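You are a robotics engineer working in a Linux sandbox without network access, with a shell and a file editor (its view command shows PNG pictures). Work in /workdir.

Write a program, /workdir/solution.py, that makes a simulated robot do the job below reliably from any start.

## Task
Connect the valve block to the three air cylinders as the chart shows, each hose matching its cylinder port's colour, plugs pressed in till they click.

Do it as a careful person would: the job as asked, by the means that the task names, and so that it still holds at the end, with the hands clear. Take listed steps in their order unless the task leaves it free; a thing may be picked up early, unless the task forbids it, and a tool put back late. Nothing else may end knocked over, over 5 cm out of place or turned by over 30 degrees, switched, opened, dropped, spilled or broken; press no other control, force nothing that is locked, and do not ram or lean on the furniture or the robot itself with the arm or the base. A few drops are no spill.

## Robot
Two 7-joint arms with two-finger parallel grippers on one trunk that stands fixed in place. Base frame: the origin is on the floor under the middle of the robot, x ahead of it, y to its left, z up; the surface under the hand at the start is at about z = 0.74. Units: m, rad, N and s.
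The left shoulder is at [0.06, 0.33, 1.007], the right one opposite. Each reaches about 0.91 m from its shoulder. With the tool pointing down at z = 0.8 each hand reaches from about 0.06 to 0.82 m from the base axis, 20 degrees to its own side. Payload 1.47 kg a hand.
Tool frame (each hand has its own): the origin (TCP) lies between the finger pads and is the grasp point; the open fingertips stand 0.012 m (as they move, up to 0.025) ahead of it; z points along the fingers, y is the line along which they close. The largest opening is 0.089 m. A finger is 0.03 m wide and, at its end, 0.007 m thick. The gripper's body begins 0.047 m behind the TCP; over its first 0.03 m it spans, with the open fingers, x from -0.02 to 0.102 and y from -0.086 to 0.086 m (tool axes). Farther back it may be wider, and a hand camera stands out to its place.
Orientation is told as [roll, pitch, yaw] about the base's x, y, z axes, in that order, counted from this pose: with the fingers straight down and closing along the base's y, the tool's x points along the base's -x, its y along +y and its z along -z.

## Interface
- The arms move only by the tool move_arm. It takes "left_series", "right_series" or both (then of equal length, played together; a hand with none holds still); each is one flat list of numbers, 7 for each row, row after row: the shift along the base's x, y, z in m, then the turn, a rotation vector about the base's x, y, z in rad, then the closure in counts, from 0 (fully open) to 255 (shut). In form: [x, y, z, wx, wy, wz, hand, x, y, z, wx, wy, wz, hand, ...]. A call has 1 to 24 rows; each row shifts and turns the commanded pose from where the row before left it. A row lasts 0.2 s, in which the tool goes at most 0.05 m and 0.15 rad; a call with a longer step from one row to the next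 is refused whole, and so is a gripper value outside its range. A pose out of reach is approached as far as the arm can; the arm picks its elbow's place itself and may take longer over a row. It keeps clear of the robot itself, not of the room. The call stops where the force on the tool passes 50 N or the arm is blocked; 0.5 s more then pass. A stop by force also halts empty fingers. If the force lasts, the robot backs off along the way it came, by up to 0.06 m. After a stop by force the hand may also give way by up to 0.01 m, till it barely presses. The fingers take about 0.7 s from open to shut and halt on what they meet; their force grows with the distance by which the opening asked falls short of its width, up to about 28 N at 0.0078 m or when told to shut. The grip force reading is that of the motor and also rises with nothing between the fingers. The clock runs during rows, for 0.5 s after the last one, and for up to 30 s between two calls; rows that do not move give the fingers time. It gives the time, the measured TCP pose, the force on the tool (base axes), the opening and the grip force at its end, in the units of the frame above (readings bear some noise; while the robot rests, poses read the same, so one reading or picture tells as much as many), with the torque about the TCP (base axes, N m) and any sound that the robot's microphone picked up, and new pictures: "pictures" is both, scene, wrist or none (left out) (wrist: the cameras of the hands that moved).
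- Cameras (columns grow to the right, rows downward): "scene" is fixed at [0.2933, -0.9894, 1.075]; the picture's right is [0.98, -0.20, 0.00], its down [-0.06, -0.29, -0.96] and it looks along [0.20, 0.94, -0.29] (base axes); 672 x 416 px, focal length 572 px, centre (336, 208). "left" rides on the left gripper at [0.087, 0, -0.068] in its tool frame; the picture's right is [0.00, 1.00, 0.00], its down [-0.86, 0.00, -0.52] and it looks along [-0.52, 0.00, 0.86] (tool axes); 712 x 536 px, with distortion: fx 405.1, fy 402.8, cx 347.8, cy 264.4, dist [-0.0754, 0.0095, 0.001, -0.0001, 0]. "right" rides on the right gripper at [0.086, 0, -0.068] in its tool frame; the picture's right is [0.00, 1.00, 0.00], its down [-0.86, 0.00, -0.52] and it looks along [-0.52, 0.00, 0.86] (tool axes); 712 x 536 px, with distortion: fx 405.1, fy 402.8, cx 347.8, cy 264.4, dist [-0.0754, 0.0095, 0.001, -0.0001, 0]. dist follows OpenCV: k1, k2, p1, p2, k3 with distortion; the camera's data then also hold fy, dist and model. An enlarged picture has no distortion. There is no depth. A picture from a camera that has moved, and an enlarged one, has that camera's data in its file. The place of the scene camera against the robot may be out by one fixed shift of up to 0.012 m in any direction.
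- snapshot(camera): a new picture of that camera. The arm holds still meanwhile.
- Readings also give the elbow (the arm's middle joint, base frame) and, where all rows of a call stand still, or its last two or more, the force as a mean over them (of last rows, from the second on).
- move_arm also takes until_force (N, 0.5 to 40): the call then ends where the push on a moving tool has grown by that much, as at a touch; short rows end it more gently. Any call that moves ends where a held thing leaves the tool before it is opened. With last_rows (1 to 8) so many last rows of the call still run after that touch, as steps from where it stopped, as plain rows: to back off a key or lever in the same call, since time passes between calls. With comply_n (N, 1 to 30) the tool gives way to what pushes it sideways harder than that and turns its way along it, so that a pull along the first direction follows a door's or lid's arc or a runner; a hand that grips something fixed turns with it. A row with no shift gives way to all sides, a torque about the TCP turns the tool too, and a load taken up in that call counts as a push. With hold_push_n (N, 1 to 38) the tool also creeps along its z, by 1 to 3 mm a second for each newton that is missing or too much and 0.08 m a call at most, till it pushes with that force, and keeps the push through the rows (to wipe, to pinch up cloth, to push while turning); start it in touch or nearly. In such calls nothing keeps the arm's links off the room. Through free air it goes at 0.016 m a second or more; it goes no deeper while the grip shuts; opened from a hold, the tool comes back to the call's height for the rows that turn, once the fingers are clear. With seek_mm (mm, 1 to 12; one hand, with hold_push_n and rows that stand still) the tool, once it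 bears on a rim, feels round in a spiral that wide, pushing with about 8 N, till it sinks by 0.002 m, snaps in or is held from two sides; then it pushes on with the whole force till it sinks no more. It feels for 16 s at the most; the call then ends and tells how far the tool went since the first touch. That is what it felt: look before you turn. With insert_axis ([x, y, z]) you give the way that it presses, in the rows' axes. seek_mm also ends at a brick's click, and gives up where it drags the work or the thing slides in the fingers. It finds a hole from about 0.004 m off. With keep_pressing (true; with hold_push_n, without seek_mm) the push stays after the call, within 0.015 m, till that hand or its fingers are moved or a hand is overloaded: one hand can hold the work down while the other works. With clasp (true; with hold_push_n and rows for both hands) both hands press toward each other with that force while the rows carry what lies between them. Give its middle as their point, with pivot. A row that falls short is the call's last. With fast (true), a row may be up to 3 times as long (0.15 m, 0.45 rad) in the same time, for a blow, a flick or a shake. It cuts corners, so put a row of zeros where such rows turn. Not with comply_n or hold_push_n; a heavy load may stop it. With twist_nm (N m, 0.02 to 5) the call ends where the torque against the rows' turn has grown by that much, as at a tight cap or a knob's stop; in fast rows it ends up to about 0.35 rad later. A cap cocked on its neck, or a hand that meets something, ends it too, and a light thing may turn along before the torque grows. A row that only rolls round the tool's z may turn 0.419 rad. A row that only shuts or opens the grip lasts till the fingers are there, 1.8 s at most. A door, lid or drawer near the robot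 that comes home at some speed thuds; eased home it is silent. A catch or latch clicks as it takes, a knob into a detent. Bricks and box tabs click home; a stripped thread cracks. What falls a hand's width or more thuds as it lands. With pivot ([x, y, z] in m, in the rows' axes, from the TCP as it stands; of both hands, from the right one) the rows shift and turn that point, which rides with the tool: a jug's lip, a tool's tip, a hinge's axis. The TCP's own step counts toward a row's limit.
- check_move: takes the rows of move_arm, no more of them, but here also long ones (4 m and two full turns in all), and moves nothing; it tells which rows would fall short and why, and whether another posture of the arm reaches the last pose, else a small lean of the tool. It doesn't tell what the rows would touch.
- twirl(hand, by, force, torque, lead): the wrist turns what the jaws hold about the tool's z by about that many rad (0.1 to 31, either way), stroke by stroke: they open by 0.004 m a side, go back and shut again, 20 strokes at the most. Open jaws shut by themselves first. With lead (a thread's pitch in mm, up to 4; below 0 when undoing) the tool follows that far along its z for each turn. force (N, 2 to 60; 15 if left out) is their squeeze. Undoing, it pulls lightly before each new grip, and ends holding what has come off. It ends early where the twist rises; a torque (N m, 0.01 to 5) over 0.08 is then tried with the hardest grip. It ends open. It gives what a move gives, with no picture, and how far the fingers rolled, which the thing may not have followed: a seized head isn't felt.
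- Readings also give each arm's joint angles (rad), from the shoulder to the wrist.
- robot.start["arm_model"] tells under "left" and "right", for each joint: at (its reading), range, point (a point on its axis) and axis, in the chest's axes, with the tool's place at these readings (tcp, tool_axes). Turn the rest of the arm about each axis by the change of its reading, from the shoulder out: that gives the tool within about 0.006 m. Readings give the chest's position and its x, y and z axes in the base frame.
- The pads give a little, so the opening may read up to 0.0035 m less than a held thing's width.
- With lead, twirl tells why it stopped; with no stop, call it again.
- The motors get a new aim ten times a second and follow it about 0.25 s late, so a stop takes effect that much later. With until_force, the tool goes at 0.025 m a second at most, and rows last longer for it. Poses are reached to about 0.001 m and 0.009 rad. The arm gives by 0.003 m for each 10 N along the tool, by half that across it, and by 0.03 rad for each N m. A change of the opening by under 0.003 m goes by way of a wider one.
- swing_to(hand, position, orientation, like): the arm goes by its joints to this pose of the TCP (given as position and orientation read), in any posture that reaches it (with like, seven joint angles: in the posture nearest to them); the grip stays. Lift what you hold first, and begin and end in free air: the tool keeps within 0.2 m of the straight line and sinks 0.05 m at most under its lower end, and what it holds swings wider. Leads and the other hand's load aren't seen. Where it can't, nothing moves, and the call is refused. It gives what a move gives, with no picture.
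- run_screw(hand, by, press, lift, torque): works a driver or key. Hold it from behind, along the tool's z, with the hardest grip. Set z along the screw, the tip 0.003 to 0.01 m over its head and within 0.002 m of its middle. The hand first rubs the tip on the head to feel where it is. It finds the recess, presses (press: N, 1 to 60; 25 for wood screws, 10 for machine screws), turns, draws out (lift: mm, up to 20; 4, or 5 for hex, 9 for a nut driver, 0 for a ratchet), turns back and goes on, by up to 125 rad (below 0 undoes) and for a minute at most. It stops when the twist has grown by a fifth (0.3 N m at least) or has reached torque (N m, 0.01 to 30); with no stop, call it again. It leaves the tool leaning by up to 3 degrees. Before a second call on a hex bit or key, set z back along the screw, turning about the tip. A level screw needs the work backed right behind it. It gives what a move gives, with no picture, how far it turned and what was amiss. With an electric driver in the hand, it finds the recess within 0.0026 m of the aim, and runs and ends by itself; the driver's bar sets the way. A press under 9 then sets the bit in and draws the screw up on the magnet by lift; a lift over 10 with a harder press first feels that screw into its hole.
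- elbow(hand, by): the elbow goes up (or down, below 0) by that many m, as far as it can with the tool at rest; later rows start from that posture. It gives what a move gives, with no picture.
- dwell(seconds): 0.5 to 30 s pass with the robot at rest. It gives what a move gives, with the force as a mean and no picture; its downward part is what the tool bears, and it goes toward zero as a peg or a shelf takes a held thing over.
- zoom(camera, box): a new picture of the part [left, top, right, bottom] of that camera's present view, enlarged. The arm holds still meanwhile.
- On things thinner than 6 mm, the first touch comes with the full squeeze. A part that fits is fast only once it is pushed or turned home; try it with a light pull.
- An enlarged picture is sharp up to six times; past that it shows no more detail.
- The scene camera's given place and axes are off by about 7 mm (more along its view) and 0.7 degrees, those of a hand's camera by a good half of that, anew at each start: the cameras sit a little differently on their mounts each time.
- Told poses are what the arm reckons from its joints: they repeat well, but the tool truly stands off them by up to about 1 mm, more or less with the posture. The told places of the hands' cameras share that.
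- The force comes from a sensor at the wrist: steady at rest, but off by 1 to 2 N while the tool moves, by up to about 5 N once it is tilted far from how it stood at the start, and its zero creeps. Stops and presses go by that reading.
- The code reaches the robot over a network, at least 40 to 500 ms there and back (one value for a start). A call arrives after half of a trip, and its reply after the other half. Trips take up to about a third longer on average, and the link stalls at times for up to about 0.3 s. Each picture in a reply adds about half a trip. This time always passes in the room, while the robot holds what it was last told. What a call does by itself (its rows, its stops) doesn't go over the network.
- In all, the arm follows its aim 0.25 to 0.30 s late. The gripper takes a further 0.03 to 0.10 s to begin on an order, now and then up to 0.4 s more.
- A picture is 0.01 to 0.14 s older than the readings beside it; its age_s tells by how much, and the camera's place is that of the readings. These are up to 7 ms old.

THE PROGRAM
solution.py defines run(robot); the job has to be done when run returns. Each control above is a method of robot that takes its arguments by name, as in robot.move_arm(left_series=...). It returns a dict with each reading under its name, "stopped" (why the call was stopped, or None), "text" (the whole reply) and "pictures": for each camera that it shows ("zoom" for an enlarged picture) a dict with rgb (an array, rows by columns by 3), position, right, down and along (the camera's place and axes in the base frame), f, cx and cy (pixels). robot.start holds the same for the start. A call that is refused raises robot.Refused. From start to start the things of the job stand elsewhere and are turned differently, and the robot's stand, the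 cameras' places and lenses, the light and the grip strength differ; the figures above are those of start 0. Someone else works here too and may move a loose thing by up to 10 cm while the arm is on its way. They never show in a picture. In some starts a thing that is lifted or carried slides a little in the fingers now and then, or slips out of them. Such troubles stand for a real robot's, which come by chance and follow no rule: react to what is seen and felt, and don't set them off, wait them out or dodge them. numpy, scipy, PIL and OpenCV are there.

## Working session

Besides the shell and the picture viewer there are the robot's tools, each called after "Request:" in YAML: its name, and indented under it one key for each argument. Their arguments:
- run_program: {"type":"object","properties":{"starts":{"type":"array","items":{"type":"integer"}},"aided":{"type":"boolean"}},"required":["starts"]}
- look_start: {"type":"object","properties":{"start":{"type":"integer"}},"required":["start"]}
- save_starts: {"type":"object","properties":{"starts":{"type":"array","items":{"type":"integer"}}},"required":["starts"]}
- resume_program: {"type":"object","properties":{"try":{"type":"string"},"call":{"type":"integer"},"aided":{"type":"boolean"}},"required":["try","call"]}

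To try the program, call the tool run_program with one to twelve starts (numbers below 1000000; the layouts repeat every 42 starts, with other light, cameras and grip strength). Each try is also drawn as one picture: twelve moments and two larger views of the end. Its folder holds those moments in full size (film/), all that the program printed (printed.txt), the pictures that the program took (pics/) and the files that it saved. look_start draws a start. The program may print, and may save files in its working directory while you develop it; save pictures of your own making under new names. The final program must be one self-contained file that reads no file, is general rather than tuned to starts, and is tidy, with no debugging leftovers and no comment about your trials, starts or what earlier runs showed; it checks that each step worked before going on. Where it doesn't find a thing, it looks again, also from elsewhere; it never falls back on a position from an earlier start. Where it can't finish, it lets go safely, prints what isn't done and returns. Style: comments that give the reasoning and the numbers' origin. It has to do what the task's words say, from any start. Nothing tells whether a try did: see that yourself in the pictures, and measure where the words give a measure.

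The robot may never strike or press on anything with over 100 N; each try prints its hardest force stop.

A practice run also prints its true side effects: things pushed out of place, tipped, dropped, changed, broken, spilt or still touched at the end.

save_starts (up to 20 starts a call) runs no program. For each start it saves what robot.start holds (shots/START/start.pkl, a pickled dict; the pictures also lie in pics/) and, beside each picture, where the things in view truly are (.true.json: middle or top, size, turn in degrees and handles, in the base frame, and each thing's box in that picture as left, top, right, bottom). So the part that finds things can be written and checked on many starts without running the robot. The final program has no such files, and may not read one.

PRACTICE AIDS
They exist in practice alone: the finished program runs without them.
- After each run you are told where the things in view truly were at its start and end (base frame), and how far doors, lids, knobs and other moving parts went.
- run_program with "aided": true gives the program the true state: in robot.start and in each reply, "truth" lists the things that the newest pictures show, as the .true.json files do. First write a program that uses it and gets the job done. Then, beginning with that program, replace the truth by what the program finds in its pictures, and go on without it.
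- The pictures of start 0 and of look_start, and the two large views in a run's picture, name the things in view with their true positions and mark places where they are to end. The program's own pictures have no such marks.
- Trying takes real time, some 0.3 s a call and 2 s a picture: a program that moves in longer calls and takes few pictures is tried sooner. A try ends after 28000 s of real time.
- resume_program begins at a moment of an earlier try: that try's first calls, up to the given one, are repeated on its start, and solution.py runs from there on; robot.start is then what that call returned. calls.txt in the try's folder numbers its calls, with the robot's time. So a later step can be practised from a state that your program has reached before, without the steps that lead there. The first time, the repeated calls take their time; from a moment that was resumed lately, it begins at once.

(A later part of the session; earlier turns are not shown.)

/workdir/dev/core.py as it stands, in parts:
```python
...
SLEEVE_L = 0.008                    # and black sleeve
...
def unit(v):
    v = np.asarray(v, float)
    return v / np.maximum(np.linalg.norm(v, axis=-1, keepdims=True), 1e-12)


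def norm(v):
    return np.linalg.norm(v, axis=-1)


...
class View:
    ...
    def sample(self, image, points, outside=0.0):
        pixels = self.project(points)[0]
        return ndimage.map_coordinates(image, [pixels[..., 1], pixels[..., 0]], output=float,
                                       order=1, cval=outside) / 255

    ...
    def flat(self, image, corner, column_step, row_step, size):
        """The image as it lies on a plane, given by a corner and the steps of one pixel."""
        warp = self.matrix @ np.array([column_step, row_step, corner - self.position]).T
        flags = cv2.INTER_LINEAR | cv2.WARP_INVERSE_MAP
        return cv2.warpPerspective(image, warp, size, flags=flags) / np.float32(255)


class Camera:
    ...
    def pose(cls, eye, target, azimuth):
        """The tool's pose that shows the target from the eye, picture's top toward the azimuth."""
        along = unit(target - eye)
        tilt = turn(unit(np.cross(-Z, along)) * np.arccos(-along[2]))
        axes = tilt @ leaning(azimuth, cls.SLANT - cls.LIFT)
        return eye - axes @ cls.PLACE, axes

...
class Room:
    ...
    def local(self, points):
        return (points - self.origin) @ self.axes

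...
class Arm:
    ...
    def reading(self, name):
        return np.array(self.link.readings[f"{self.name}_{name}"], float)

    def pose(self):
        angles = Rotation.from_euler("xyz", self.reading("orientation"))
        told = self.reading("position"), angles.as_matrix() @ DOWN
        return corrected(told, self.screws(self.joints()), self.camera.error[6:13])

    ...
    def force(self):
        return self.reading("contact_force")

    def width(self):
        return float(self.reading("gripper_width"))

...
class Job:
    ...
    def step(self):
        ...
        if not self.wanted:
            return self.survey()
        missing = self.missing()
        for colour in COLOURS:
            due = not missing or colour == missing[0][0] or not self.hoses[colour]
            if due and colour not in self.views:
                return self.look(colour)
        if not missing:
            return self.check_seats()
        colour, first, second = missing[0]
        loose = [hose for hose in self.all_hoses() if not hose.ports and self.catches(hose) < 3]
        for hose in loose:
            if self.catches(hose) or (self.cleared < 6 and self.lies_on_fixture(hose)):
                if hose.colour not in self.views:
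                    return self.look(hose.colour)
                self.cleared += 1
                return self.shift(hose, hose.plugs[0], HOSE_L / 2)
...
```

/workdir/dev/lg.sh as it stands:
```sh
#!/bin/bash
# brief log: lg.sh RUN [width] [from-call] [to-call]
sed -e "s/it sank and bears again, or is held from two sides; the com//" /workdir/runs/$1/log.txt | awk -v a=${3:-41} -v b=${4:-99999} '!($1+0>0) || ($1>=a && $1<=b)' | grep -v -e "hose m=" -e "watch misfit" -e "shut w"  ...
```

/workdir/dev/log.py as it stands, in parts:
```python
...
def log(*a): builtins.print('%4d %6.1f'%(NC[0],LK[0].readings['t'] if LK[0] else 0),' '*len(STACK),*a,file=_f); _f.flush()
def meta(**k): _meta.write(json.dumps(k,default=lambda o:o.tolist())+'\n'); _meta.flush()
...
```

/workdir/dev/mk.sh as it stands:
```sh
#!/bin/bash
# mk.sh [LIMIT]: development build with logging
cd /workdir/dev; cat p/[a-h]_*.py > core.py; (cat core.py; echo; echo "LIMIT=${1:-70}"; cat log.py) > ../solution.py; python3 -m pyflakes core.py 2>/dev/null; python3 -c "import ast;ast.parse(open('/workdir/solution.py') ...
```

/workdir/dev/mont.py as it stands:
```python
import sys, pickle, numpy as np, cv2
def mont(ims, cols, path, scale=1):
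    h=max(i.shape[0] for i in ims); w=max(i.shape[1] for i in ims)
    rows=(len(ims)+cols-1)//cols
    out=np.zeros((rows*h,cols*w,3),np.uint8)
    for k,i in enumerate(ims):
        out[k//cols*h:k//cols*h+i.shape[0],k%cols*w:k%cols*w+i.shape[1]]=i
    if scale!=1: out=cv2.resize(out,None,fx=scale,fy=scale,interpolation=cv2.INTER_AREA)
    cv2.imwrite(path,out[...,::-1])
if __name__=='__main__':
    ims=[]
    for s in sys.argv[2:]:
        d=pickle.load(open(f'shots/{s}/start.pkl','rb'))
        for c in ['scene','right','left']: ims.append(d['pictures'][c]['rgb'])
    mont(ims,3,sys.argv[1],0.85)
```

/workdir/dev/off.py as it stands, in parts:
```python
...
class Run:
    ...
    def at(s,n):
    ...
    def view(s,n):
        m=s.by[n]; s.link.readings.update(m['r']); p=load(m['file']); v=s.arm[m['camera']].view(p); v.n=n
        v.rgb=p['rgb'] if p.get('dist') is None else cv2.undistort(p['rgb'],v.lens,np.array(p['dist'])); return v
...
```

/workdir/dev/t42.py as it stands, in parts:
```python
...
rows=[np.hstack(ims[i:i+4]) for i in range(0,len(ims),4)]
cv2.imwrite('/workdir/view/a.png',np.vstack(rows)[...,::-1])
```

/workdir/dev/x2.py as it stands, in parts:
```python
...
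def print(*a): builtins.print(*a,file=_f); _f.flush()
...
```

View /workdir/view/b.png

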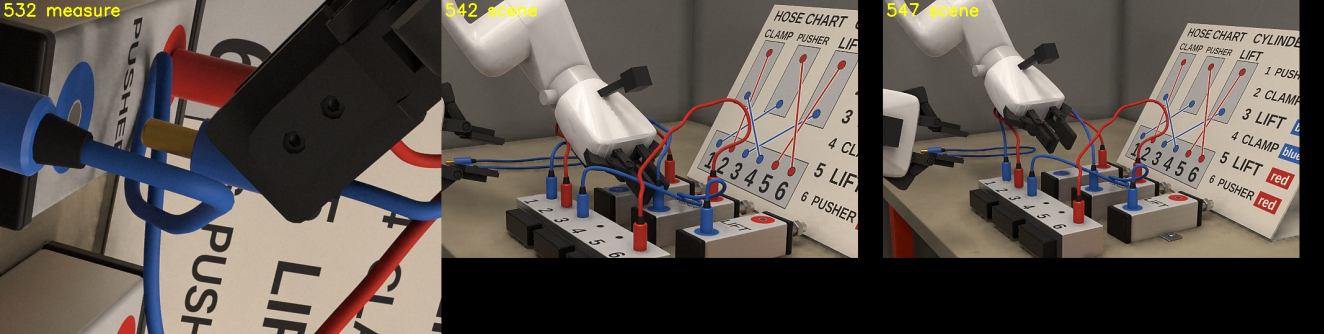

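View /workdir/view/c.png

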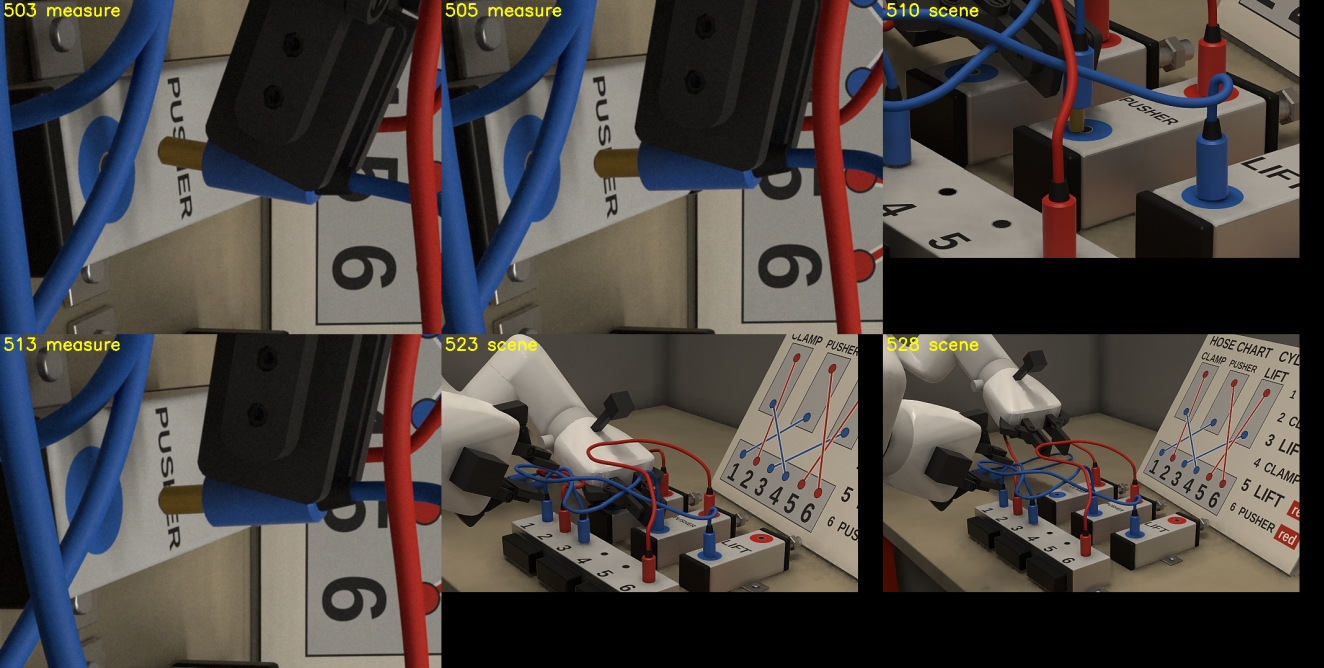

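```bash
cd /workdir/dev; ls /workdir/runs/035_start71; sed -n 545,548p /workdir/runs/035_start71/calls.txt | cut -c1-400; cat rs.py; cat x4.py; cat > t45.py <<'E'
from off import *
# force and torque in the scene picture taken after each withdrawal
for f in sorted(glob.glob('/workdir/runs/03[45]_*')):
    R=Run(f.split('/')[-1])
    for m in R.M:
        if m['tag'] in('scene','look'):
            R.link.readings.update(m['r'])
            for a in R.arm.values():
                F=a.force(); T=a.reading('ft_torque'); p,ax=a.pose()
                if norm(F)>3.5 and a.width()>0.02:
                    Ft,Tt=F@ax,T@ax; r=np.cross(Ft,Tt)/(Ft@Ft)
                    print(f[-7:],m['n'],a.name,'F',np.round(Ft,1),'T',np.round(Tt,2),'line',np.round(r,3),np.round(unit(Ft),2),np.round(R.room.local(p),2))
E
python3 t45.py | head -40
```

```text
calls.txt
film
film.png
log.txt
meta.jsonl
pics
printed.txt
solution.py
545 1293.5 s move_arm
546 1295.0 s move_arm
547 1295.4 s zoom
548 1298.6 s move_arm
"rs.py RUN CALL LIMIT [extra.py]: solution.py that resumes a logged run"
from off import *
import subprocess,base64
run,call,limit=sys.argv[1],int(sys.argv[2]),sys.argv[3]
R=Run(run); job=R.at(call); seated=dict(job.seated); last=max([l['upto'] for l in R.looks if l['upto']<=call]+[0]); key=None
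for l in open(R.dir+'/log.txt'):
    if not l.split() or not l.split()[0].isdigit(): continue
    n=int(l.split()[0])
    if l.split()[2:3]==["[('red',"]: wanted=eval(l.split(None,2)[2])
    m=re.search(r"press_in \((\(.*?\))",l)
    if m: key=eval(m[1])
    if last<=n<=call and 'PRESS' in l and 'True' in l: seated[key]=next(w[0] for w in wanted if key in w)
c=[c for c in R.all if 'cal' in c][-1]; m0=next(m for m in R.all if 'model' in m); L=[l for l in R.looks if l['upto']<=call][-1]
lens={h:{k:v for k,v in json.load(open(glob.glob(R.dir+f'/pics/000_{h}.json')[0])).items()} for h in('left','right','scene')}
S=dict(cal=c,m0=m0,seated=list(seated.items()),wanted=wanted,hoses=L['hoses'],lens=lens,call=call)
subprocess.run(['./mk.sh',limit])
open('/workdir/solution.py','a').write('''
S=%r
class Proxy:
    def __init__(s,r):
        s.r=r; s.start=dict(r.start); s.start['arm_model']=S['m0']['model']; s.start['chest position']=S['m0']['chest']
        s.start['pictures']={h:dict(v,rgb=np.zeros((536,712,3))) for h,v in S['lens'].items()}
    def __getattr__(s,n): return getattr(s.r,n)
_init=Job.__init__
def init(j,robot):
    _init(j,Proxy(robot)); c=S['cal']; NC[0]=S['call']
    for a,e,k in zip(j.arms.values(),c['cal'][1:],c['cast']):
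        a.camera.error=np.array(e); a.camera.cast=k; a.closure=255 if a.width()<0.02 else int(round(255-OPENING/0.00034))
    ch=Chart.__new__(Chart); ch.corner,ch.axes=map(np.array,c['chart']); LK[0]=a.link; meta(model=S['m0']['model'],chest=S['m0']['chest']); j.furnish(c['cal'][0],ch)
    j.seated=dict(S['seated']); j.wanted=S['wanted']; log(j.wanted)
    for h in S['hoses']:
        P_=[Plug(c,t,w,tuple(p) if p else None) for c,t,w,p in h['plugs']]; j.hoses[P_[0].colour].append(Hose(P_,np.array(h['course']),h['margin']))
    j.note_obstacles()
Job.__init__=init
'''%S+(open(sys.argv[4]).read() if len(sys.argv)>4 else ''))
print(seated)
def run(robot):
  try:
    job=Job(robot); arm=job.arms['red']; w=arm.other; room=job.room
    spot=room.place(-0.055,-0.10,0.765)
    for az in (0,20,-20,40,-40):
        q=w.free_posture(Camera.pose(room.place(-0.22,0.05,0.95),spot,az))
        if q is not None: w.travel(q); break
    STACK.append('x'); w.close_up(spot,0.07)
    arm.slide(arm.pose()[0]+0.06*Z,until_force=6)
    start=arm.pose()[0]; log('at',room.local(start),arm.width())
    for goal,f in [((-0.045,-0.33,0.88),8),((-0.045,-0.36,0.89),20),((-0.045,-0.36,0.89),27),((-0.045,-0.36,0.89),33),((-0.045,-0.38,0.9),40),((-0.045,-0.40,0.9),40)]:
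        r=arm.slide(room.place(*goal),step=0.01,until_force=f); log(goal,f,room.local(arm.pose()[0]),arm.force(),arm.width(),(r['stopped'] or '')[:80])
        w.close_up(spot,0.07)
        if not r['stopped']: break
    scene(job)
  except Exception: log('CRASH',traceback.format_exc())
start43 892 right F [ 2.9  3.1 -0.2] T [ 0.46 -0.47  0.03] line [ 0.001 -0.01  -0.155] [ 0.69  0.72 -0.04] [ 0.07 -0.22  0.83]
start43 901 right F [2.6 3.3 0.3] T [ 0.49 -0.42  0.04] line [ 0.013  0.001 -0.151] [0.62 0.78 0.06] [ 0.07 -0.22  0.83]
start43 916 right F [ 2.8  3.6 -0. ] T [ 0.53 -0.44  0.04] line [ 0.007 -0.007 -0.152] [ 0.62  0.79 -0.01] [ 0.07 -0.22  0.83]
start43 927 right F [2.7 3.5 0.2] T [ 0.51 -0.44  0.05] line [ 0.013 -0.001 -0.152] [0.6  0.8  0.05] [ 0.07 -0.22  0.83]
start43 940 right F [2.8 3.4 0.1] T [ 0.5  -0.46  0.04] line [ 0.01  -0.003 -0.153] [0.64 0.77 0.02] [ 0.07 -0.22  0.83]
start43 949 right F [ 3.2  3.2 -0. ] T [ 0.45 -0.5   0.04] line [ 0.006 -0.007 -0.149] [ 0.7   0.71 -0.01] [ 0.07 -0.22  0.83]
start43 957 right F [2.9 3.5 0.4] T [ 0.52 -0.48  0.04] line [ 0.015  0.003 -0.153] [0.64 0.77 0.08] [ 0.07 -0.22  0.83]
start43 968 right F [ 2.8  3.6 -0. ] T [ 0.52 -0.45  0.05] line [ 0.007 -0.007 -0.15 ] [ 0.62  0.79 -0.01] [ 0.07 -0.22  0.83]
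start43 1024 right F [ 2.9 -2.4  0.5] T [-0.41 -0.44  0.03] line [ 0.009 -0.02  -0.156] [ 0.76 -0.63  0.13] [ 0.02 -0.23  0.91]
start43 1035 right F [ 3.  -2.6  0.4] T [-0.44 -0.45  0.04] line [ 0.006 -0.019 -0.156] [ 0.75 -0.65  0.11] [ 0.02 -0.23  0.91]
start43 1044 right F [ 3.1 -2.3  0.6] T [-0.4  -0.45  0.05] line [ 0.011 -0.025 -0.153] [ 0.79 -0.6   0.15] [ 0.02 -0.23  0.91]
start43 1053 right F [ 3.1 -2.2  0.3] T [-0.39 -0.46  0.03] line [ 0.005 -0.015 -0.157] [ 0.82 -0.57  0.08] [ 0.02 -0.23  0.91]
start43 1066 right F [ 3.3 -2.7  0.3] T [-0.44 -0.49  0.03] line [ 0.003 -0.011 -0.156] [ 0.77 -0.63  0.06] [ 0.02 -0.23  0.91]
start43 1071 right F [ 3.2 -2.2  0.9] T [-0.36 -0.48  0.03] line [ 0.024 -0.028 -0.149] [ 0.8  -0.55  0.23] [ 0.02 -0.23  0.91]
start46 99 left F [ 2.1 -3.3  1.5] T [-0.51 -0.31 -0.01] line [ 0.028 -0.043 -0.134] [ 0.49 -0.79  0.36] [-0.06  0.18  0.87]
start46 104 left F [ 2.2 -3.4  1.5] T [-0.52 -0.33  0.  ] line [ 0.026 -0.042 -0.134] [ 0.52 -0.78  0.34] [-0.06  0.18  0.87]
start46 185 left F [ 2.8 -1.2  2. ] T [-0.19 -0.43 -0.02] line [ 0.067 -0.025 -0.108] [ 0.77 -0.33  0.55] [0.12 0.23 0.91]
start46 199 left F [ 2.7 -1.1  2. ] T [-0.17 -0.42 -0.02] line [ 0.068 -0.023 -0.108] [ 0.78 -0.3   0.56] [0.12 0.23 0.91]
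start46 302 left F [3.  0.9 1.7] T [ 0.12 -0.45 -0.02] line [ 0.059  0.02  -0.116] [0.84 0.25 0.47] [0.03 0.18 0.89]
start46 307 left F [2.9 0.9 2.1] T [ 0.12 -0.43 -0.02] line [ 0.067  0.023 -0.101] [0.79 0.24 0.57] [0.03 0.18 0.89]
start46 357 left F [ 2.  -2.6  1.8] T [-0.4  -0.28 -0.  ] line [ 0.037 -0.052 -0.115] [ 0.54 -0.69  0.48] [0.11 0.23 0.88]
start46 362 left F [ 2.2 -2.6  1.6] T [-0.41 -0.32 -0.  ] line [ 0.036 -0.046 -0.126] [ 0.59 -0.69  0.42] [0.11 0.23 0.88]
start46 554 left F [ 1.6 -2.5  2. ] T [-0.4  -0.23 -0.01] line [ 0.038 -0.063 -0.11 ] [ 0.45 -0.7   0.56] [-0.09  0.03  0.92]
start46 658 left F [-2.9 -4.3  1.7] T [-0.65  0.49 -0.01] line [-0.026 -0.037 -0.141] [-0.53 -0.79  0.31] [0.15 0.22 0.87]
start46 663 left F [-2.5 -4.2  1.7] T [-0.66  0.43  0.01] line [-0.029 -0.041 -0.144] [-0.48 -0.81  0.33] [0.15 0.22 0.87]
start46 782 left F [-3.2  0.5  1.8] T [ 0.08  0.51 -0.03] line [-0.069  0.003 -0.121] [-0.86  0.13  0.49] [-0.11  0.34  1.05]
start46 840 left F [-3.5 -0.2  2.9] T [-0.01  0.53 -0.01] line [-0.075 -0.002 -0.089] [-0.76 -0.04  0.64] [0.09 0.18 0.92]
start46 921 left F [-1.4 -3.5  0.1] T [-0.55  0.21 -0.04] line [ 0.008 -0.007 -0.156] [-0.37 -0.93  0.02] [-0.06 -0.05  0.88]
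start46 926 left F [-1.2 -3.3  0. ] T [-0.53  0.18 -0.04] line [ 0.011 -0.004 -0.158] [-0.34 -0.94  0.  ] [-0.06 -0.05  0.88]
start46 1027 left F [-0.4 -4.3  2.6] T [-0.67  0.09 -0.03] line [-0.005 -0.069 -0.115] [-0.08 -0.85  0.52] [-0.1   0.16  0.87]
start46 1032 left F [-0.4 -4.4  2.5] T [-0.71  0.07 -0.02] line [-0.003 -0.069 -0.12 ] [-0.07 -0.86  0.5 ] [-0.1   0.16  0.87]
start46 1099 left F [-3.8  0.1  3.1] T [ 0.03  0.61 -0.01] line [-0.078  0.002 -0.096] [-0.77  0.01  0.63] [0.05 0.22 0.89]
start58 474 left F [ 2.1  1.2 -2.8] T [ 0.17 -0.29 -0.02] line [-0.061 -0.031 -0.058] [ 0.57  0.32 -0.76] [-0.09  0.04  0.87]
start58 479 left F [ 2.2  1.2 -2.8] T [ 0.17 -0.3  -0.02] line [-0.062 -0.032 -0.063] [ 0.58  0.33 -0.74] [-0.09  0.04  0.87]
start58 734 left F [ 1.8 -0.7 -3.1] T [-0.12 -0.25 -0.05] line [-0.056  0.033 -0.04 ] [ 0.5  -0.2  -0.85] [-0.07  0.14  0.91]
start58 811 left F [-1.7 -2.  -3. ] T [-0.27  0.27 -0.05] line [ 0.057  0.047 -0.064] [-0.43 -0.5  -0.75] [0.05 0.22 0.89]
start59 142 left F [ 3.9 -1.8  0.2] T [-0.28 -0.58  0.01] line [ 0.004 -0.005 -0.15 ] [ 0.91 -0.42  0.03] [0.11 0.23 0.82]
start59 151 left F [ 3.9 -1.9  0.6] T [-0.29 -0.59  0.  ] line [ 0.018 -0.01  -0.149] [ 0.89 -0.43  0.14] [0.11 0.23 0.82]
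start59 160 left F [ 3.9 -1.7  0.3] T [-0.26 -0.59  0.01] line [ 0.009 -0.006 -0.149] [ 0.92 -0.39  0.07] [0.11 0.23 0.82]
start59 169 left F [ 3.9 -1.7  0.1] T [-0.26 -0.59  0.01] line [ 0.002 -0.003 -0.151] [ 0.92 -0.39  0.02] [0.11 0.23 0.82]Traceback (most recent call last):
  File "/workdir/dev/t45.py", line 12, in <module>
    print(f[-7:],m['n'],a.name,'F',np.round(Ft,1),'T',np.round(Tt,2),'line',np.round(r,3),np.round(unit(Ft),2),np.round(R.room.local(p),2))
    ~~~~~^^^^^^^^^^^^^^^^^^^^^^^^^^^^^^^^^^^^^^^^^^^^^^^^^^^^^^^^^^^^^^^^^^^^^^^^^^^^^^^^^^^^^^^^^^^^^^^^^^^^^^^^^^^^^^^^^^^^^^^^^^^^^^^^^^
BrokenPipeError: [Errno 32] Broken pipe
```

```bash
cd /workdir/dev; cat > t45.py <<'E'
from off import *
for f in sorted(glob.glob('/workdir/runs/03[45]_*')):
    R=Run(f.split('/')[-1]); L=open(f+'/log.txt').read().split('\n')
    for i,l in enumerate(L):
        if 'PRESS' in l and 'True' in l:
            n=int(l.split()[0]); h=l.split()[3]; a=R.arm[h]
            S=[m for m in R.M if m['n']>n and m['tag']=='scene'][:2]
            stops=[x for x in L[i:i+6] if 'STOP' in x and int(x.split()[0])<=S[-1]['n']]
            if not stops: continue
            # reference: the readings while hovering
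            m0=[m for m in R.M if m['n']<n and m['tag']=='measure'][-1]
            R.link.readings.update(m0['r']); F0,T0=a.force(),a.reading('ft_torque'); p0,ax0=a.pose()
            R.link.readings.update(S[-1]['r']); p,ax=a.pose(); Ft,Tt=(a.force()-F0)@ax,(a.reading('ft_torque')-T0)@ax; r=np.cross(Ft,Tt)/(Ft@Ft)
            print(f[-7:],n,h,len(stops),'F',np.round(Ft,1),'T',np.round(Tt,2),'line',np.round(r,3),np.round(unit(Ft),2),np.round(R.room.local(p),2),np.round(R.room.local(p0),2))
E
python3 t45.py; grep -c "held back" /workdir/runs/03[45]_*/log.txt | cut -d/ -f4- | tr '\n' ' '
```

```text
start68 260 left 2 F [ 0.1 -1.   3.9] T [-0.15  0.26 -0.  ] line [-0.06  -0.035 -0.008] [ 0.01 -0.25  0.97] [ 0.02 -0.03  0.86] [ 0.07 -0.08  0.85]
start68 522 left 2 F [ 0.3 -1.1  3.9] T [-0.18  0.12  0.04] line [-0.031 -0.043 -0.009] [ 0.07 -0.26  0.96] [0.09 0.11 0.87] [0.09 0.03 0.84]
start68 745 right 2 F [ 1.4 -3.8  7.5] T [-0.53  0.24  0.16] line [-0.034 -0.058 -0.023] [ 0.16 -0.45  0.88] [0.12 0.08 0.82] [0.15 0.09 0.84]
start70 616 left 2 F [-3.6  1.4  4.7] T [ 0.09 -0.12  0.14] line [0.021 0.025 0.008] [-0.59  0.23  0.78] [0.09 0.08 0.85] [0.09 0.02 0.84]
start71 541 left 2 F [0.5 2.1 4.1] T [ 0.18  0.12 -0.03] line [-0.025  0.036 -0.015] [0.1  0.45 0.89] [0.07 0.08 0.85] [0.09 0.02 0.84]
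034_start43/log.txt:0 034_start44/log.txt:0 034_start46/log.txt:2 034_start54/log.txt:2 034_start56/log.txt:5 034_start58/log.txt:0 034_start59/log.txt:2 034_start60/log.txt:7 034_start61/log.txt:1 034_start66/log.txt:20 035_start102/log.txt:0 035_start62/log.txt:8 035_start65/log.txt:2 035_start67/log.txt:2 035_start68/log.txt:14 035_start69/log.txt:0 035_start70/log.txt:11 035_start71/log.txt:17 035_start74/log.txt:6 035_start75/log.txt:0 
```

```bash
cd /workdir/dev; cat > t46.py <<'E'
from off import *
R=Run(sys.argv[1]); ns=[m['n'] for m in R.M if m['tag']=='check_seats' and m['n']>int(sys.argv[2])]; j=R.at(ns[0]); ims=[]
keys=[eval(k) for k in sys.argv[3:]]
V=[R.view(n) for n in ns]
for k in keys:
    row=[]
    for v in V:
        P=R.room.ports[k]; s=unit(np.cross(Z,P-v.position))*0.0002; up=0.0002*Z
        im=(v.flat(v.rgb,P-70*s+260*up,s,-up,(140,320))*255*1.6).clip(0,255).astype(np.uint8)
        for z in(0,.028,.036): cv2.line(im,(0,260-int(z/.0002)),(15,260-int(z/.0002)),(0,255,0),1)
        cv2.putText(im,'%d'%np.degrees(np.arcsin(unit(v.position-P)[2])),(100,15),0,0.5,(255,255,0),1); row.append(im)
    ims.append(np.hstack(row))
cv2.imwrite('/workdir/view/a.png',np.vstack(ims)[...,::-1])
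E
python3 t46.py 035_start71 1031 "('red',0)" "('valve',1)" "('blue',1)" "('valve',2)"
```

```text
(no output)
```

View /workdir/view/a.png

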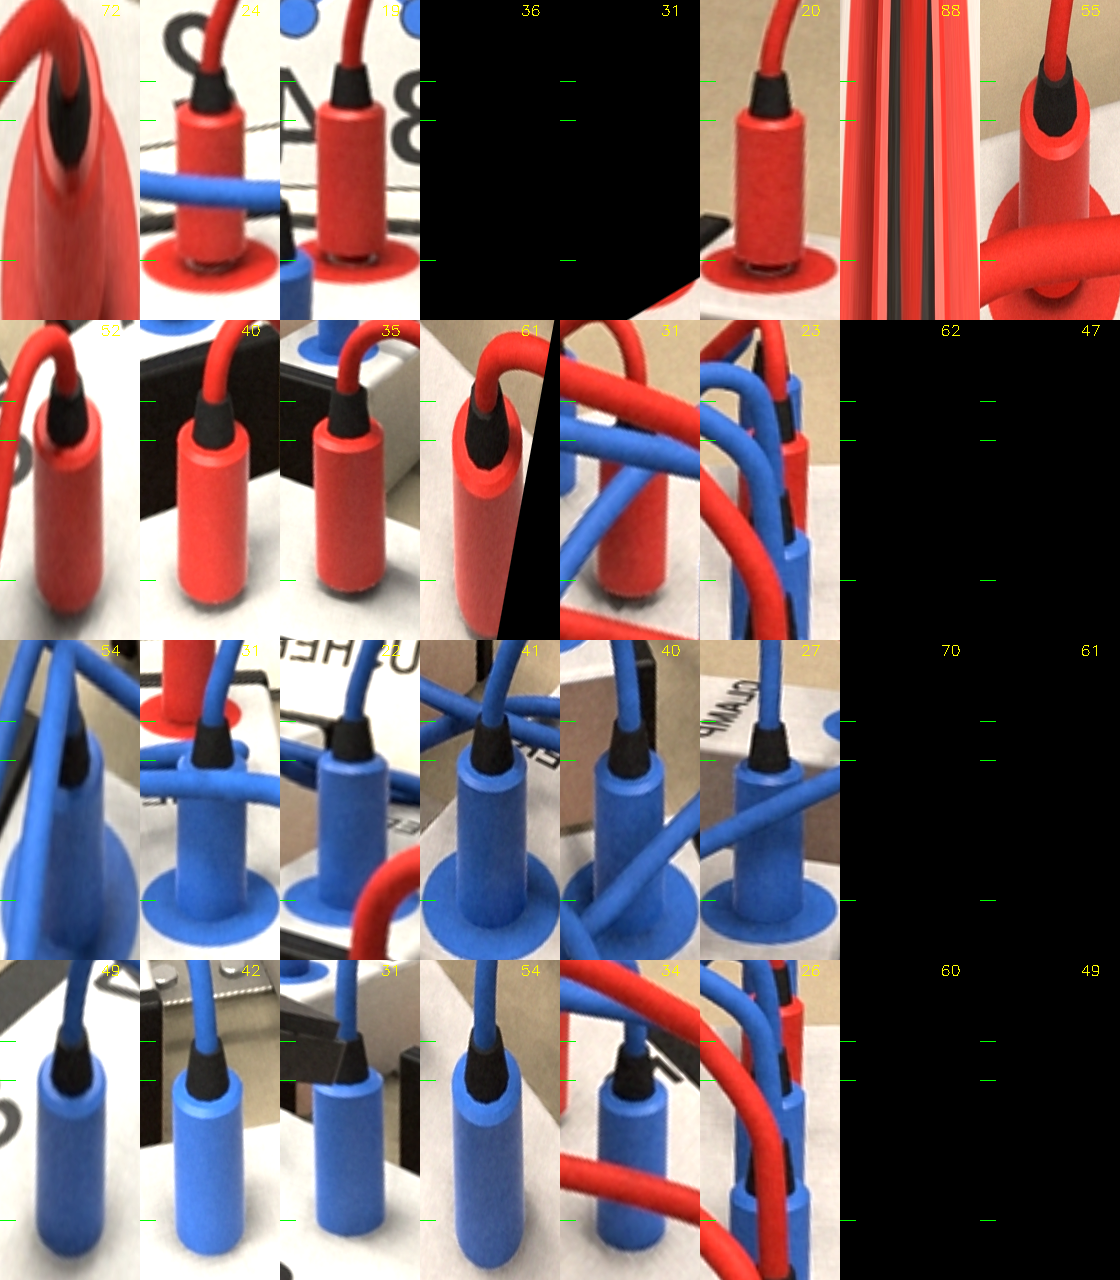

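```bash
cd /workdir/dev; cat > t47.py <<'E'
from off import *
def sleeve_rises(views, room, colour, key):
    port, rises = room.ports[key], []
    heights = np.arange(0.016, 0.052, 0.0002)
    for view in views:
        sight = view.position - port - 0.032 * Z
        slope = sight[2] / norm(sight[:2])
        points = port + np.outer(heights, Z)
        inside, light = view.inside(colour, points), view.sample(view.light, points)
        if slope > 1.3 or not np.isfinite(inside).all():
            continue
        dark = (inside < 0) & (light < 0.6 * np.median(light[inside > 0]) if (inside>0).any() else False)
        edges = np.flatnonzero(np.diff(inside < 0))
        for low, high in zip(edges, edges[1:]):
            length = heights[high] - heights[low] - SLEEVE_L - 0.0018 * slope
            if inside[low + 1] < 0 and dark[low:high].mean() > 0.7 and abs(length+0.0008) < 0.002:
                rises.append(((heights[low] + heights[high]) / 2 - 0.032 + 0.0031 * slope,length,slope))
    return rises
ALL=[]
for f in sorted(glob.glob('/workdir/runs/03[45]_*')):
    R=Run(f.split('/')[-1]); L=[int(l.split()[0]) for l in open(f+'/log.txt') if 'check_seats' in l]
    if not L: continue
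    ns=[m['n'] for m in R.M if m['tag']=='check_seats' and m['n']>L[-1]][:6]; j=R.at(ns[0]); V=[R.view(n) for n in ns]; o=[]
    for k,c in j.seated.items():
        r=np.array(sleeve_rises(V,R.room,c,k)).reshape(-1,3); ALL+=list(r)
        o.append('%s%d:%s'%(k[0][0],k[1],'%.1f/%.1f/%d'%(np.median(r[:,0])*1e3,np.ptp(r[:,0])*1e3,len(r)) if len(r) else '-'))
    print(f[-7:],*o,flush=True)
A=np.array(ALL); 
for c in (0,1): print(np.polyfit(A[:,2],A[:,c]*1e3,1),np.std(A[:,c]*1e3))
E
python3 t47.py
```

```text
start43 v1:-0.3/0.4/3 r0:-0.8/0.2/2 v2:0.7/0.5/2 b2:0.9/0.9/2 v5:0.2/0.0/1 r1:-0.4/0.4/2 v0:-0.6/0.2/3 b1:-0.6/0.5/3 r2:-0.6/0.0/1 v4:0.7/0.0/1 b0:0.2/0.1/2 v3:0.5/0.0/2
start44 v1:-0.1/0.8/5 r0:0.5/0.9/4 v2:-0.4/1.8/5 b2:0.4/0.0/2 v5:0.1/0.6/4 r1:0.1/0.8/4 v0:-0.6/1.5/3 b1:0.9/0.5/5 r2:1.6/0.0/2 v4:0.0/0.4/4 b0:0.2/0.0/1 v3:0.6/1.0/4
start46 v1:0.4/1.5/3 r0:0.0/0.9/3 v2:-0.5/0.7/3 b2:0.1/0.7/3 v5:-0.1/1.0/3 r1:0.2/0.5/2 v0:-0.1/2.0/4 b1:0.2/0.6/4 r2:0.0/0.5/3 v4:0.1/1.1/2 b0:-0.3/0.5/3 v3:0.8/0.2/2
start54 v1:- r0:0.1/0.0/1 v2:0.5/0.0/1 b2:0.3/0.1/2 v5:0.9/1.0/2 r1:0.9/1.0/3 v0:1.1/0.6/2 b1:0.8/0.6/5 r2:- v4:0.7/1.5/3 b0:0.1/1.3/3 v3:0.5/0.1/3
start56 v1:1.3/0.0/1 r0:0.1/0.7/4 v2:0.4/0.0/2 b2:-0.1/0.2/2 v5:-0.3/0.0/2 r1:-0.4/0.9/3 v0:-0.2/0.4/2 b1:-0.6/0.0/1 r2:-0.6/0.7/2 v4:0.2/0.7/3 b0:-0.5/0.0/1 v3:-0.4/0.5/4
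start58 v1:-0.3/1.4/3 r0:-0.3/0.4/2 v2:0.5/1.0/3 b2:0.0/0.7/4 v5:-0.2/1.3/4 r1:0.3/0.5/2 v0:-0.6/0.7/3 b1:-0.4/0.3/3 r2:-0.5/0.9/4 v4:-0.4/1.6/3 b0:-0.3/0.7/3 v3:-0.2/0.4/3
start59 v1:2.3/0.6/2 r0:1.0/2.9/3 v2:0.9/2.0/3 b2:0.6/0.3/2 v5:1.2/0.0/2 r1:1.1/1.3/2 v0:1.3/0.7/2 b1:0.5/2.9/4 r2:1.8/0.5/2 v4:1.6/1.1/2 b0:1.1/2.9/4 v3:0.8/2.3/3
start61 v1:-0.5/0.0/1 r0:-1.0/1.8/2 v2:0.1/0.0/2 b2:1.4/2.9/2 v5:0.8/0.0/1 r1:0.1/0.9/3 v0:0.1/1.6/2 b1:-0.2/1.3/3 r2:1.6/1.0/3 v4:-0.2/0.0/1 b0:1.1/0.1/2 v3:0.5/0.4/2
tart102 v1:0.6/0.2/2 r0:0.1/1.0/3 v2:0.4/1.9/2 b2:0.2/0.5/3 v5:0.2/0.0/2 r1:0.4/1.1/4 v0:0.0/1.0/2 b1:0.6/1.0/3 r2:0.1/0.6/3 v4:0.6/1.0/3 b0:-0.2/0.0/2 v3:0.5/0.9/3
start62 v1:-0.3/0.6/4 r0:-0.8/1.1/3 v2:-0.1/1.4/3 b2:-0.3/0.0/1 v5:0.4/0.0/1 r1:0.3/1.0/2 v0:-0.3/0.7/3 b1:-0.0/0.8/3 r2:0.3/0.0/1 v4:0.7/0.7/2 b0:-0.8/0.7/3 v3:-0.6/0.6/2
start65 v1:0.8/1.4/4 r0:0.1/1.3/3 v2:0.6/1.3/4 b2:0.4/0.0/1 v5:0.6/1.0/4 r1:0.7/1.4/5 v0:-0.3/0.6/2 b1:0.3/0.0/1 r2:0.9/0.0/1 v4:1.4/1.8/4 b0:0.1/0.5/2 v3:1.2/1.4/5
start67 v1:0.1/1.4/3 r0:0.3/0.5/2 v2:-0.1/0.5/2 b2:0.0/0.8/2 v5:-1.0/0.3/2 r1:-0.1/0.0/1 v0:-0.4/0.5/2 b1:0.1/0.7/2 r2:-0.0/0.0/1 v4:-1.9/0.0/1 b0:0.9/0.0/1 v3:0.3/0.5/3
start68 v2:1.5/0.0/1 b2:1.4/1.2/3 v5:0.6/1.5/3 r1:0.2/1.5/4 v0:0.4/4.8/4 b1:-0.4/2.8/4 v1:0.5/0.0/1 r0:-0.6/2.8/5 r2:0.6/1.2/4 v4:1.5/1.6/4 b0:0.3/2.2/4 v3:0.6/1.9/4
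start69 v1:-0.3/0.4/3 r0:-0.3/0.9/3 v2:1.0/1.2/3 b2:0.0/0.2/3 v5:1.3/0.9/4 r1:0.5/0.5/4 v0:-0.1/0.5/3 b1:-0.3/0.0/1 r2:0.0/0.3/2 v4:-0.1/1.3/5 b0:-0.2/0.3/2 v3:0.1/0.5/5
start70 v1:2.0/1.5/3 r0:0.8/1.6/3 v2:0.0/1.1/6 b2:0.5/1.0/3 v5:-0.2/1.1/4 r1:0.3/1.0/5 v0:1.0/0.2/3 b1:-0.0/1.0/4 r2:0.9/1.1/4 v4:-0.2/1.0/4 b0:-0.2/0.7/4 v3:1.4/0.8/4
start71 v1:2.6/3.1/3 r0:2.5/1.7/3 v2:-0.0/3.1/4 b2:-0.9/1.9/3 v5:-0.7/1.1/3 r1:0.2/0.9/2 b1:-0.1/1.6/6 v0:0.4/1.1/3 r2:-1.2/2.0/3 v4:-0.3/1.3/2 b0:0.5/1.2/3 v3:-0.4/1.2/3
start74 v1:1.7/1.8/4 r0:0.3/0.6/3 v2:1.0/1.7/4 b2:0.7/1.3/2 v5:0.5/1.0/2 r1:0.4/1.2/4 v0:-0.3/0.8/2 b1:0.0/2.5/5 r2:0.0/0.8/3 v4:0.9/1.9/4 b0:1.3/0.3/3 v3:-0.8/2.0/2
start75 v1:-0.8/0.7/2 r0:-0.0/0.4/2 v2:0.6/1.7/3 b2:0.4/0.7/2 v5:0.6/1.2/3 r1:0.9/0.6/2 v0:-0.3/2.7/2 b1:-0.2/2.4/4 r2:0.2/1.2/3 v4:0.2/1.0/2 b0:1.8/0.0/1 v3:0.7/0.6/3
[-0.0994  0.3435] 0.8171402704367918
[ 0.5392 -1.7692] 0.5144498704524411
```

```bash
cd /workdir/dev; ./lg.sh 034_start59 170 939 948; ./lg.sh 034_start59 170 985 1002; ./lg.sh 034_start59 170 1043 1052; ./lg.sh 034_start61 170 761 791; for r in 034_start59 034_start61; do python3 - $r <<'E'
import json,sys
for l in open(f'/workdir/runs/{sys.argv[1]}/log.txt'):
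    if 'seize' in l: print(l.strip()[:100])
E
done; grep -h "held back by a hose" /workdir/runs/035_start{62,67,74,65}/log.txt | grep travel | cut -c1-140
```

```text
 940 1854.7 seize ((blue, 1), np.float64(0.0035000000000000005))
 944 1867.7 felt left 9s 0.05/2/1
 946 1874.7 STOP move_arm stopped in row 2 (left hand): F changed by as much as was asked [] [-2.8, -0.8, 4.7]
 947 1880.4 TROUBLE the fingers did not get round the plug
 947 1880.4 look blue
 986 1949.8 seize ((red, 0), np.float64(0.002))
 990 1962.9 felt right 13s 0.11/1/0 0.06/3/1
1001 1978.2 PRESS right False depth 12.7 off along -1.0 across -0.1 Fend [6.5 5.5 4.1] | 1/4 1/6 1/10 2/13 2/17 2/20 2/24 2/4
1044 2061.5 seize ((red, 1), np.float64(0.002))
1048 2080.0 felt right 18s 0.08/2/0 0.15/2/1
1051 2092.6 TROUBLE the fingers did not get round the plug
1051 2092.6 look red
 762 1716.5 pull_out (blue, 1)
 762 1716.5 seize ((blue, 1),)
 766 1738.6 felt left 22s 0.05/0/0 0.10/1/0
 767 1743.6 STOP move_arm stopped in row 6 (left hand): F changed by as much as was asked [] [-0.2, 0.4, 2.6]
 768 1745.2 STOP move_arm stopped in row 2 (left hand): F changed by as much as was asked [] [-0.5, 1.3, 2.7]
 769 1747.7 TROUBLE the fingers did not get round the plug
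 769 1747.7 look blue
 773 1764.8 felt left 17s 0.02/1/0 0.03/0/1
 784 1780.4 pull_out (blue, 1)
 784 1780.4 seize ((blue, 1),)
 787 1796.3 felt left 16s 0.20/1/0
 789 1802.9 STOP move_arm stopped in row 2 (left hand): F changed by as much as was asked [] [-0.6, 2.2, 3.1]
 790 1805.6 STOP move_arm stopped in row 3 (left hand): F changed by as much as was asked [] [-1.3, -4.9, 1.0]
 790 1805.6 TROUBLE the fingers did not get round the plug
 790 1805.6 look blue
 791 1809.0 STOP move_arm stopped in row 2 (left hand): F changed by as much as was asked [] [-0.9, -2.5, 0.6]
940 1854.7     seize (('blue', 1), np.float64(0.0035000000000000005))
986 1949.8     seize (('red', 0), np.float64(0.002))
1044 2061.5     seize (('red', 1), np.float64(0.002))
762 1716.5     seize (('blue', 1),)
784 1780.4     seize (('blue', 1),)
 652 1657.2       travel: the left hand is held back by a hose [0.15 0.3  1.04] to [0.03 0.21 0.89]
 689 1761.8       travel: the left hand is held back by a hose [0.15 0.28 1.02] to [0.03 0.21 0.89]
 726 1869.9       travel: the left hand is held back by a hose [0.13 0.27 0.99] to [0.03 0.21 0.89]
 764 1985.6       travel: the left hand is held back by a hose [0.12 0.26 1.01] to [0.03 0.21 0.89]
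 653 1530.0       travel: the left hand is held back by a hose [0.15 0.28 1.03] to [0.03 0.21 0.89]
 228  466.4         travel: the right hand is held back by a hose [ 0.06 -0.08  0.99] to [-0.06 -0.18  0.95]
 283  620.6         travel: the right hand is held back by a hose [ 0.05 -0.05  0.93] to [-0.06 -0.19  0.92]
 882 1921.2       travel: the right hand is held back by a hose [ 0.17 -0.25  0.82] to [-0.07 -0.05  0.86]
 221  475.0       travel: the right hand is held back by a hose [ 0.1  -0.19  1.05] to [-0.07  0.04  0.86]
```

```bash
cd /workdir/dev; ./lg.sh 035_start62 190 636 664;  ./lg.sh 035_start62 190 686 692; ./lg.sh 035_start62 190 786 815; ./lg.sh 035_start67 190 645 655; python3 - <<'E'
import json,numpy as np
np.set_printoptions(precision=2,suppress=True,linewidth=200)
for l in open('/workdir/runs/035_start62/meta.jsonl'):
    m=json.loads(l)
    if 'felt' in m and (640<m['call']<654 or 684<m['call']<691): print(m['call'],np.array(m['felt']),np.array(m['got']),np.array(m['F']),bool(m['stopped']))
E
```

```text
 638 1595.0 connect (2, (blue, 0))
 638 1595.0 take_plug (left, < [0.565 0.248 0.747] [-0.99 -0.14 -0. ] 0.93>, angle 56)
 651 1650.4 STOP move_arm stopped in row 9 (left hand): the arm was blocked (forearm on something outside); the commanded pose is now the measured one [] [-0.9, 1.2, -0.1]
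 652 1657.2 felt left 36s 0.02/1/1 0.01/3/1 0.02/2/1 0.09/2/1 2.32/60/0
 652 1657.2 lay_down (left)
 657 1677.5 felt left 20s 0.18/2/1 0.13/3/0 0.19/1/1 0.21/2/0 0.20/2/0
 660 1684.0 laid [0.5498 0.2523 0.8212]
 661 1684.0 look blue
 688 1757.4 STOP move_arm stopped in row 5 (left hand): the arm was blocked (forearm on something outside); the commanded pose is now the measured one [] [-1.1, 1.1, -0.4]
 689 1761.8 felt left 30s 0.01/2/1 0.01/2/1 0.01/1/1 0.14/2/0 1.06/89/1
 689 1761.8 lay_down (left)
 788 2040.5 connect (2, (blue, 0))
 788 2040.5 take_plug (left, < [0.605 0.097 0.749] [-0.9 -0.38 -0.21] 1.11>, angle 56)
 792 2064.5 felt left 24s 0.04/2/0
 806 2111.8 felt left 38s 0.01/2/0 0.03/2/0 0.03/2/1 0.03/2/1 0.12/3/1 0.79/7/1 0.26/3/0
 806 2111.8 press_in ((blue, 0), -60)
 652 1525.0 STOP move_arm stopped in row 6 (left hand): the arm was blocked (forearm on something outside); the commanded pose is now the measured one [] [-0.2, 1.5, -0.4]
 653 1530.0 felt left 32s 0.04/1/0 0.04/2/1 0.03/2/1 0.07/1/1 0.16/2/1 1.05/57/1
 653 1530.0 lay_down (left)
647 [ 0.13  0.62 -0.02  1.4  -0.05  1.46  0.29] [ 0.15  0.62 -0.04  1.39 -0.03  1.46  0.28] [-0.1 -0.3  0.6] False
648 [ 0.25  0.32 -0.02  1.61 -0.24  1.18  0.28] [ 0.26  0.32 -0.03  1.6  -0.24  1.19  0.28] [ 0.2  0.2 -0.8] False
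649 [ 0.34  0.02 -0.    1.82 -0.45  0.9   0.28] [ 0.33  0.02  0.01  1.82 -0.45  0.9   0.29] [0.5 0.5 0. ] False
650 [ 0.18  0.1   0.01  2.06 -0.93  0.21  0.52] [ 0.27  0.1  -0.08  2.06 -0.92  0.2   0.52] [-0.6 -0.3  0.7] False
651 [ 0.03  0.17  0.01  2.3  -1.41 -0.48  0.75] [-1.    0.3   1.54  2.4   0.92 -0.21 -1.42] [ 0.   0.3 -0.2] True
653 [ 0.31  0.04 -0.01  2.01 -0.77  0.53  0.5 ] [ 0.49  0.04 -0.19  2.   -0.76  0.53  0.49] [-0.2  0.5 -0.2] False
685 [ 0.29  0.06  0.    1.94 -0.28  0.83  0.16] [ 0.29  0.05  0.    1.94 -0.29  0.83  0.16] [-0.4  0.2 -0.3] False
686 [ 0.27 -0.04  0.    1.94 -0.29  0.68  0.01] [ 0.28 -0.04 -0.01  1.94 -0.29  0.68  0.  ] [-0.1  0.3  0.4] False
687 [ 0.15  0.15 -0.01  2.11 -0.82 -0.01  0.29] [ 0.29  0.15 -0.14  2.13 -0.71 -0.02  0.2 ] [0.  0.3 0.3] False
688 [ 0.03  0.33 -0.01  2.29 -1.34 -0.7   0.57] [-0.84  0.26  1.05  2.36 -0.56 -0.2  -0.14] [ 0.  -0.2 -0.5] True
690 [ 0.26  0.1  -0.04  2.05 -0.61  0.29  0.21] [ 0.23  0.1   0.    2.05 -0.61  0.3   0.21] [-0.7  0.4 -0.3] False
```

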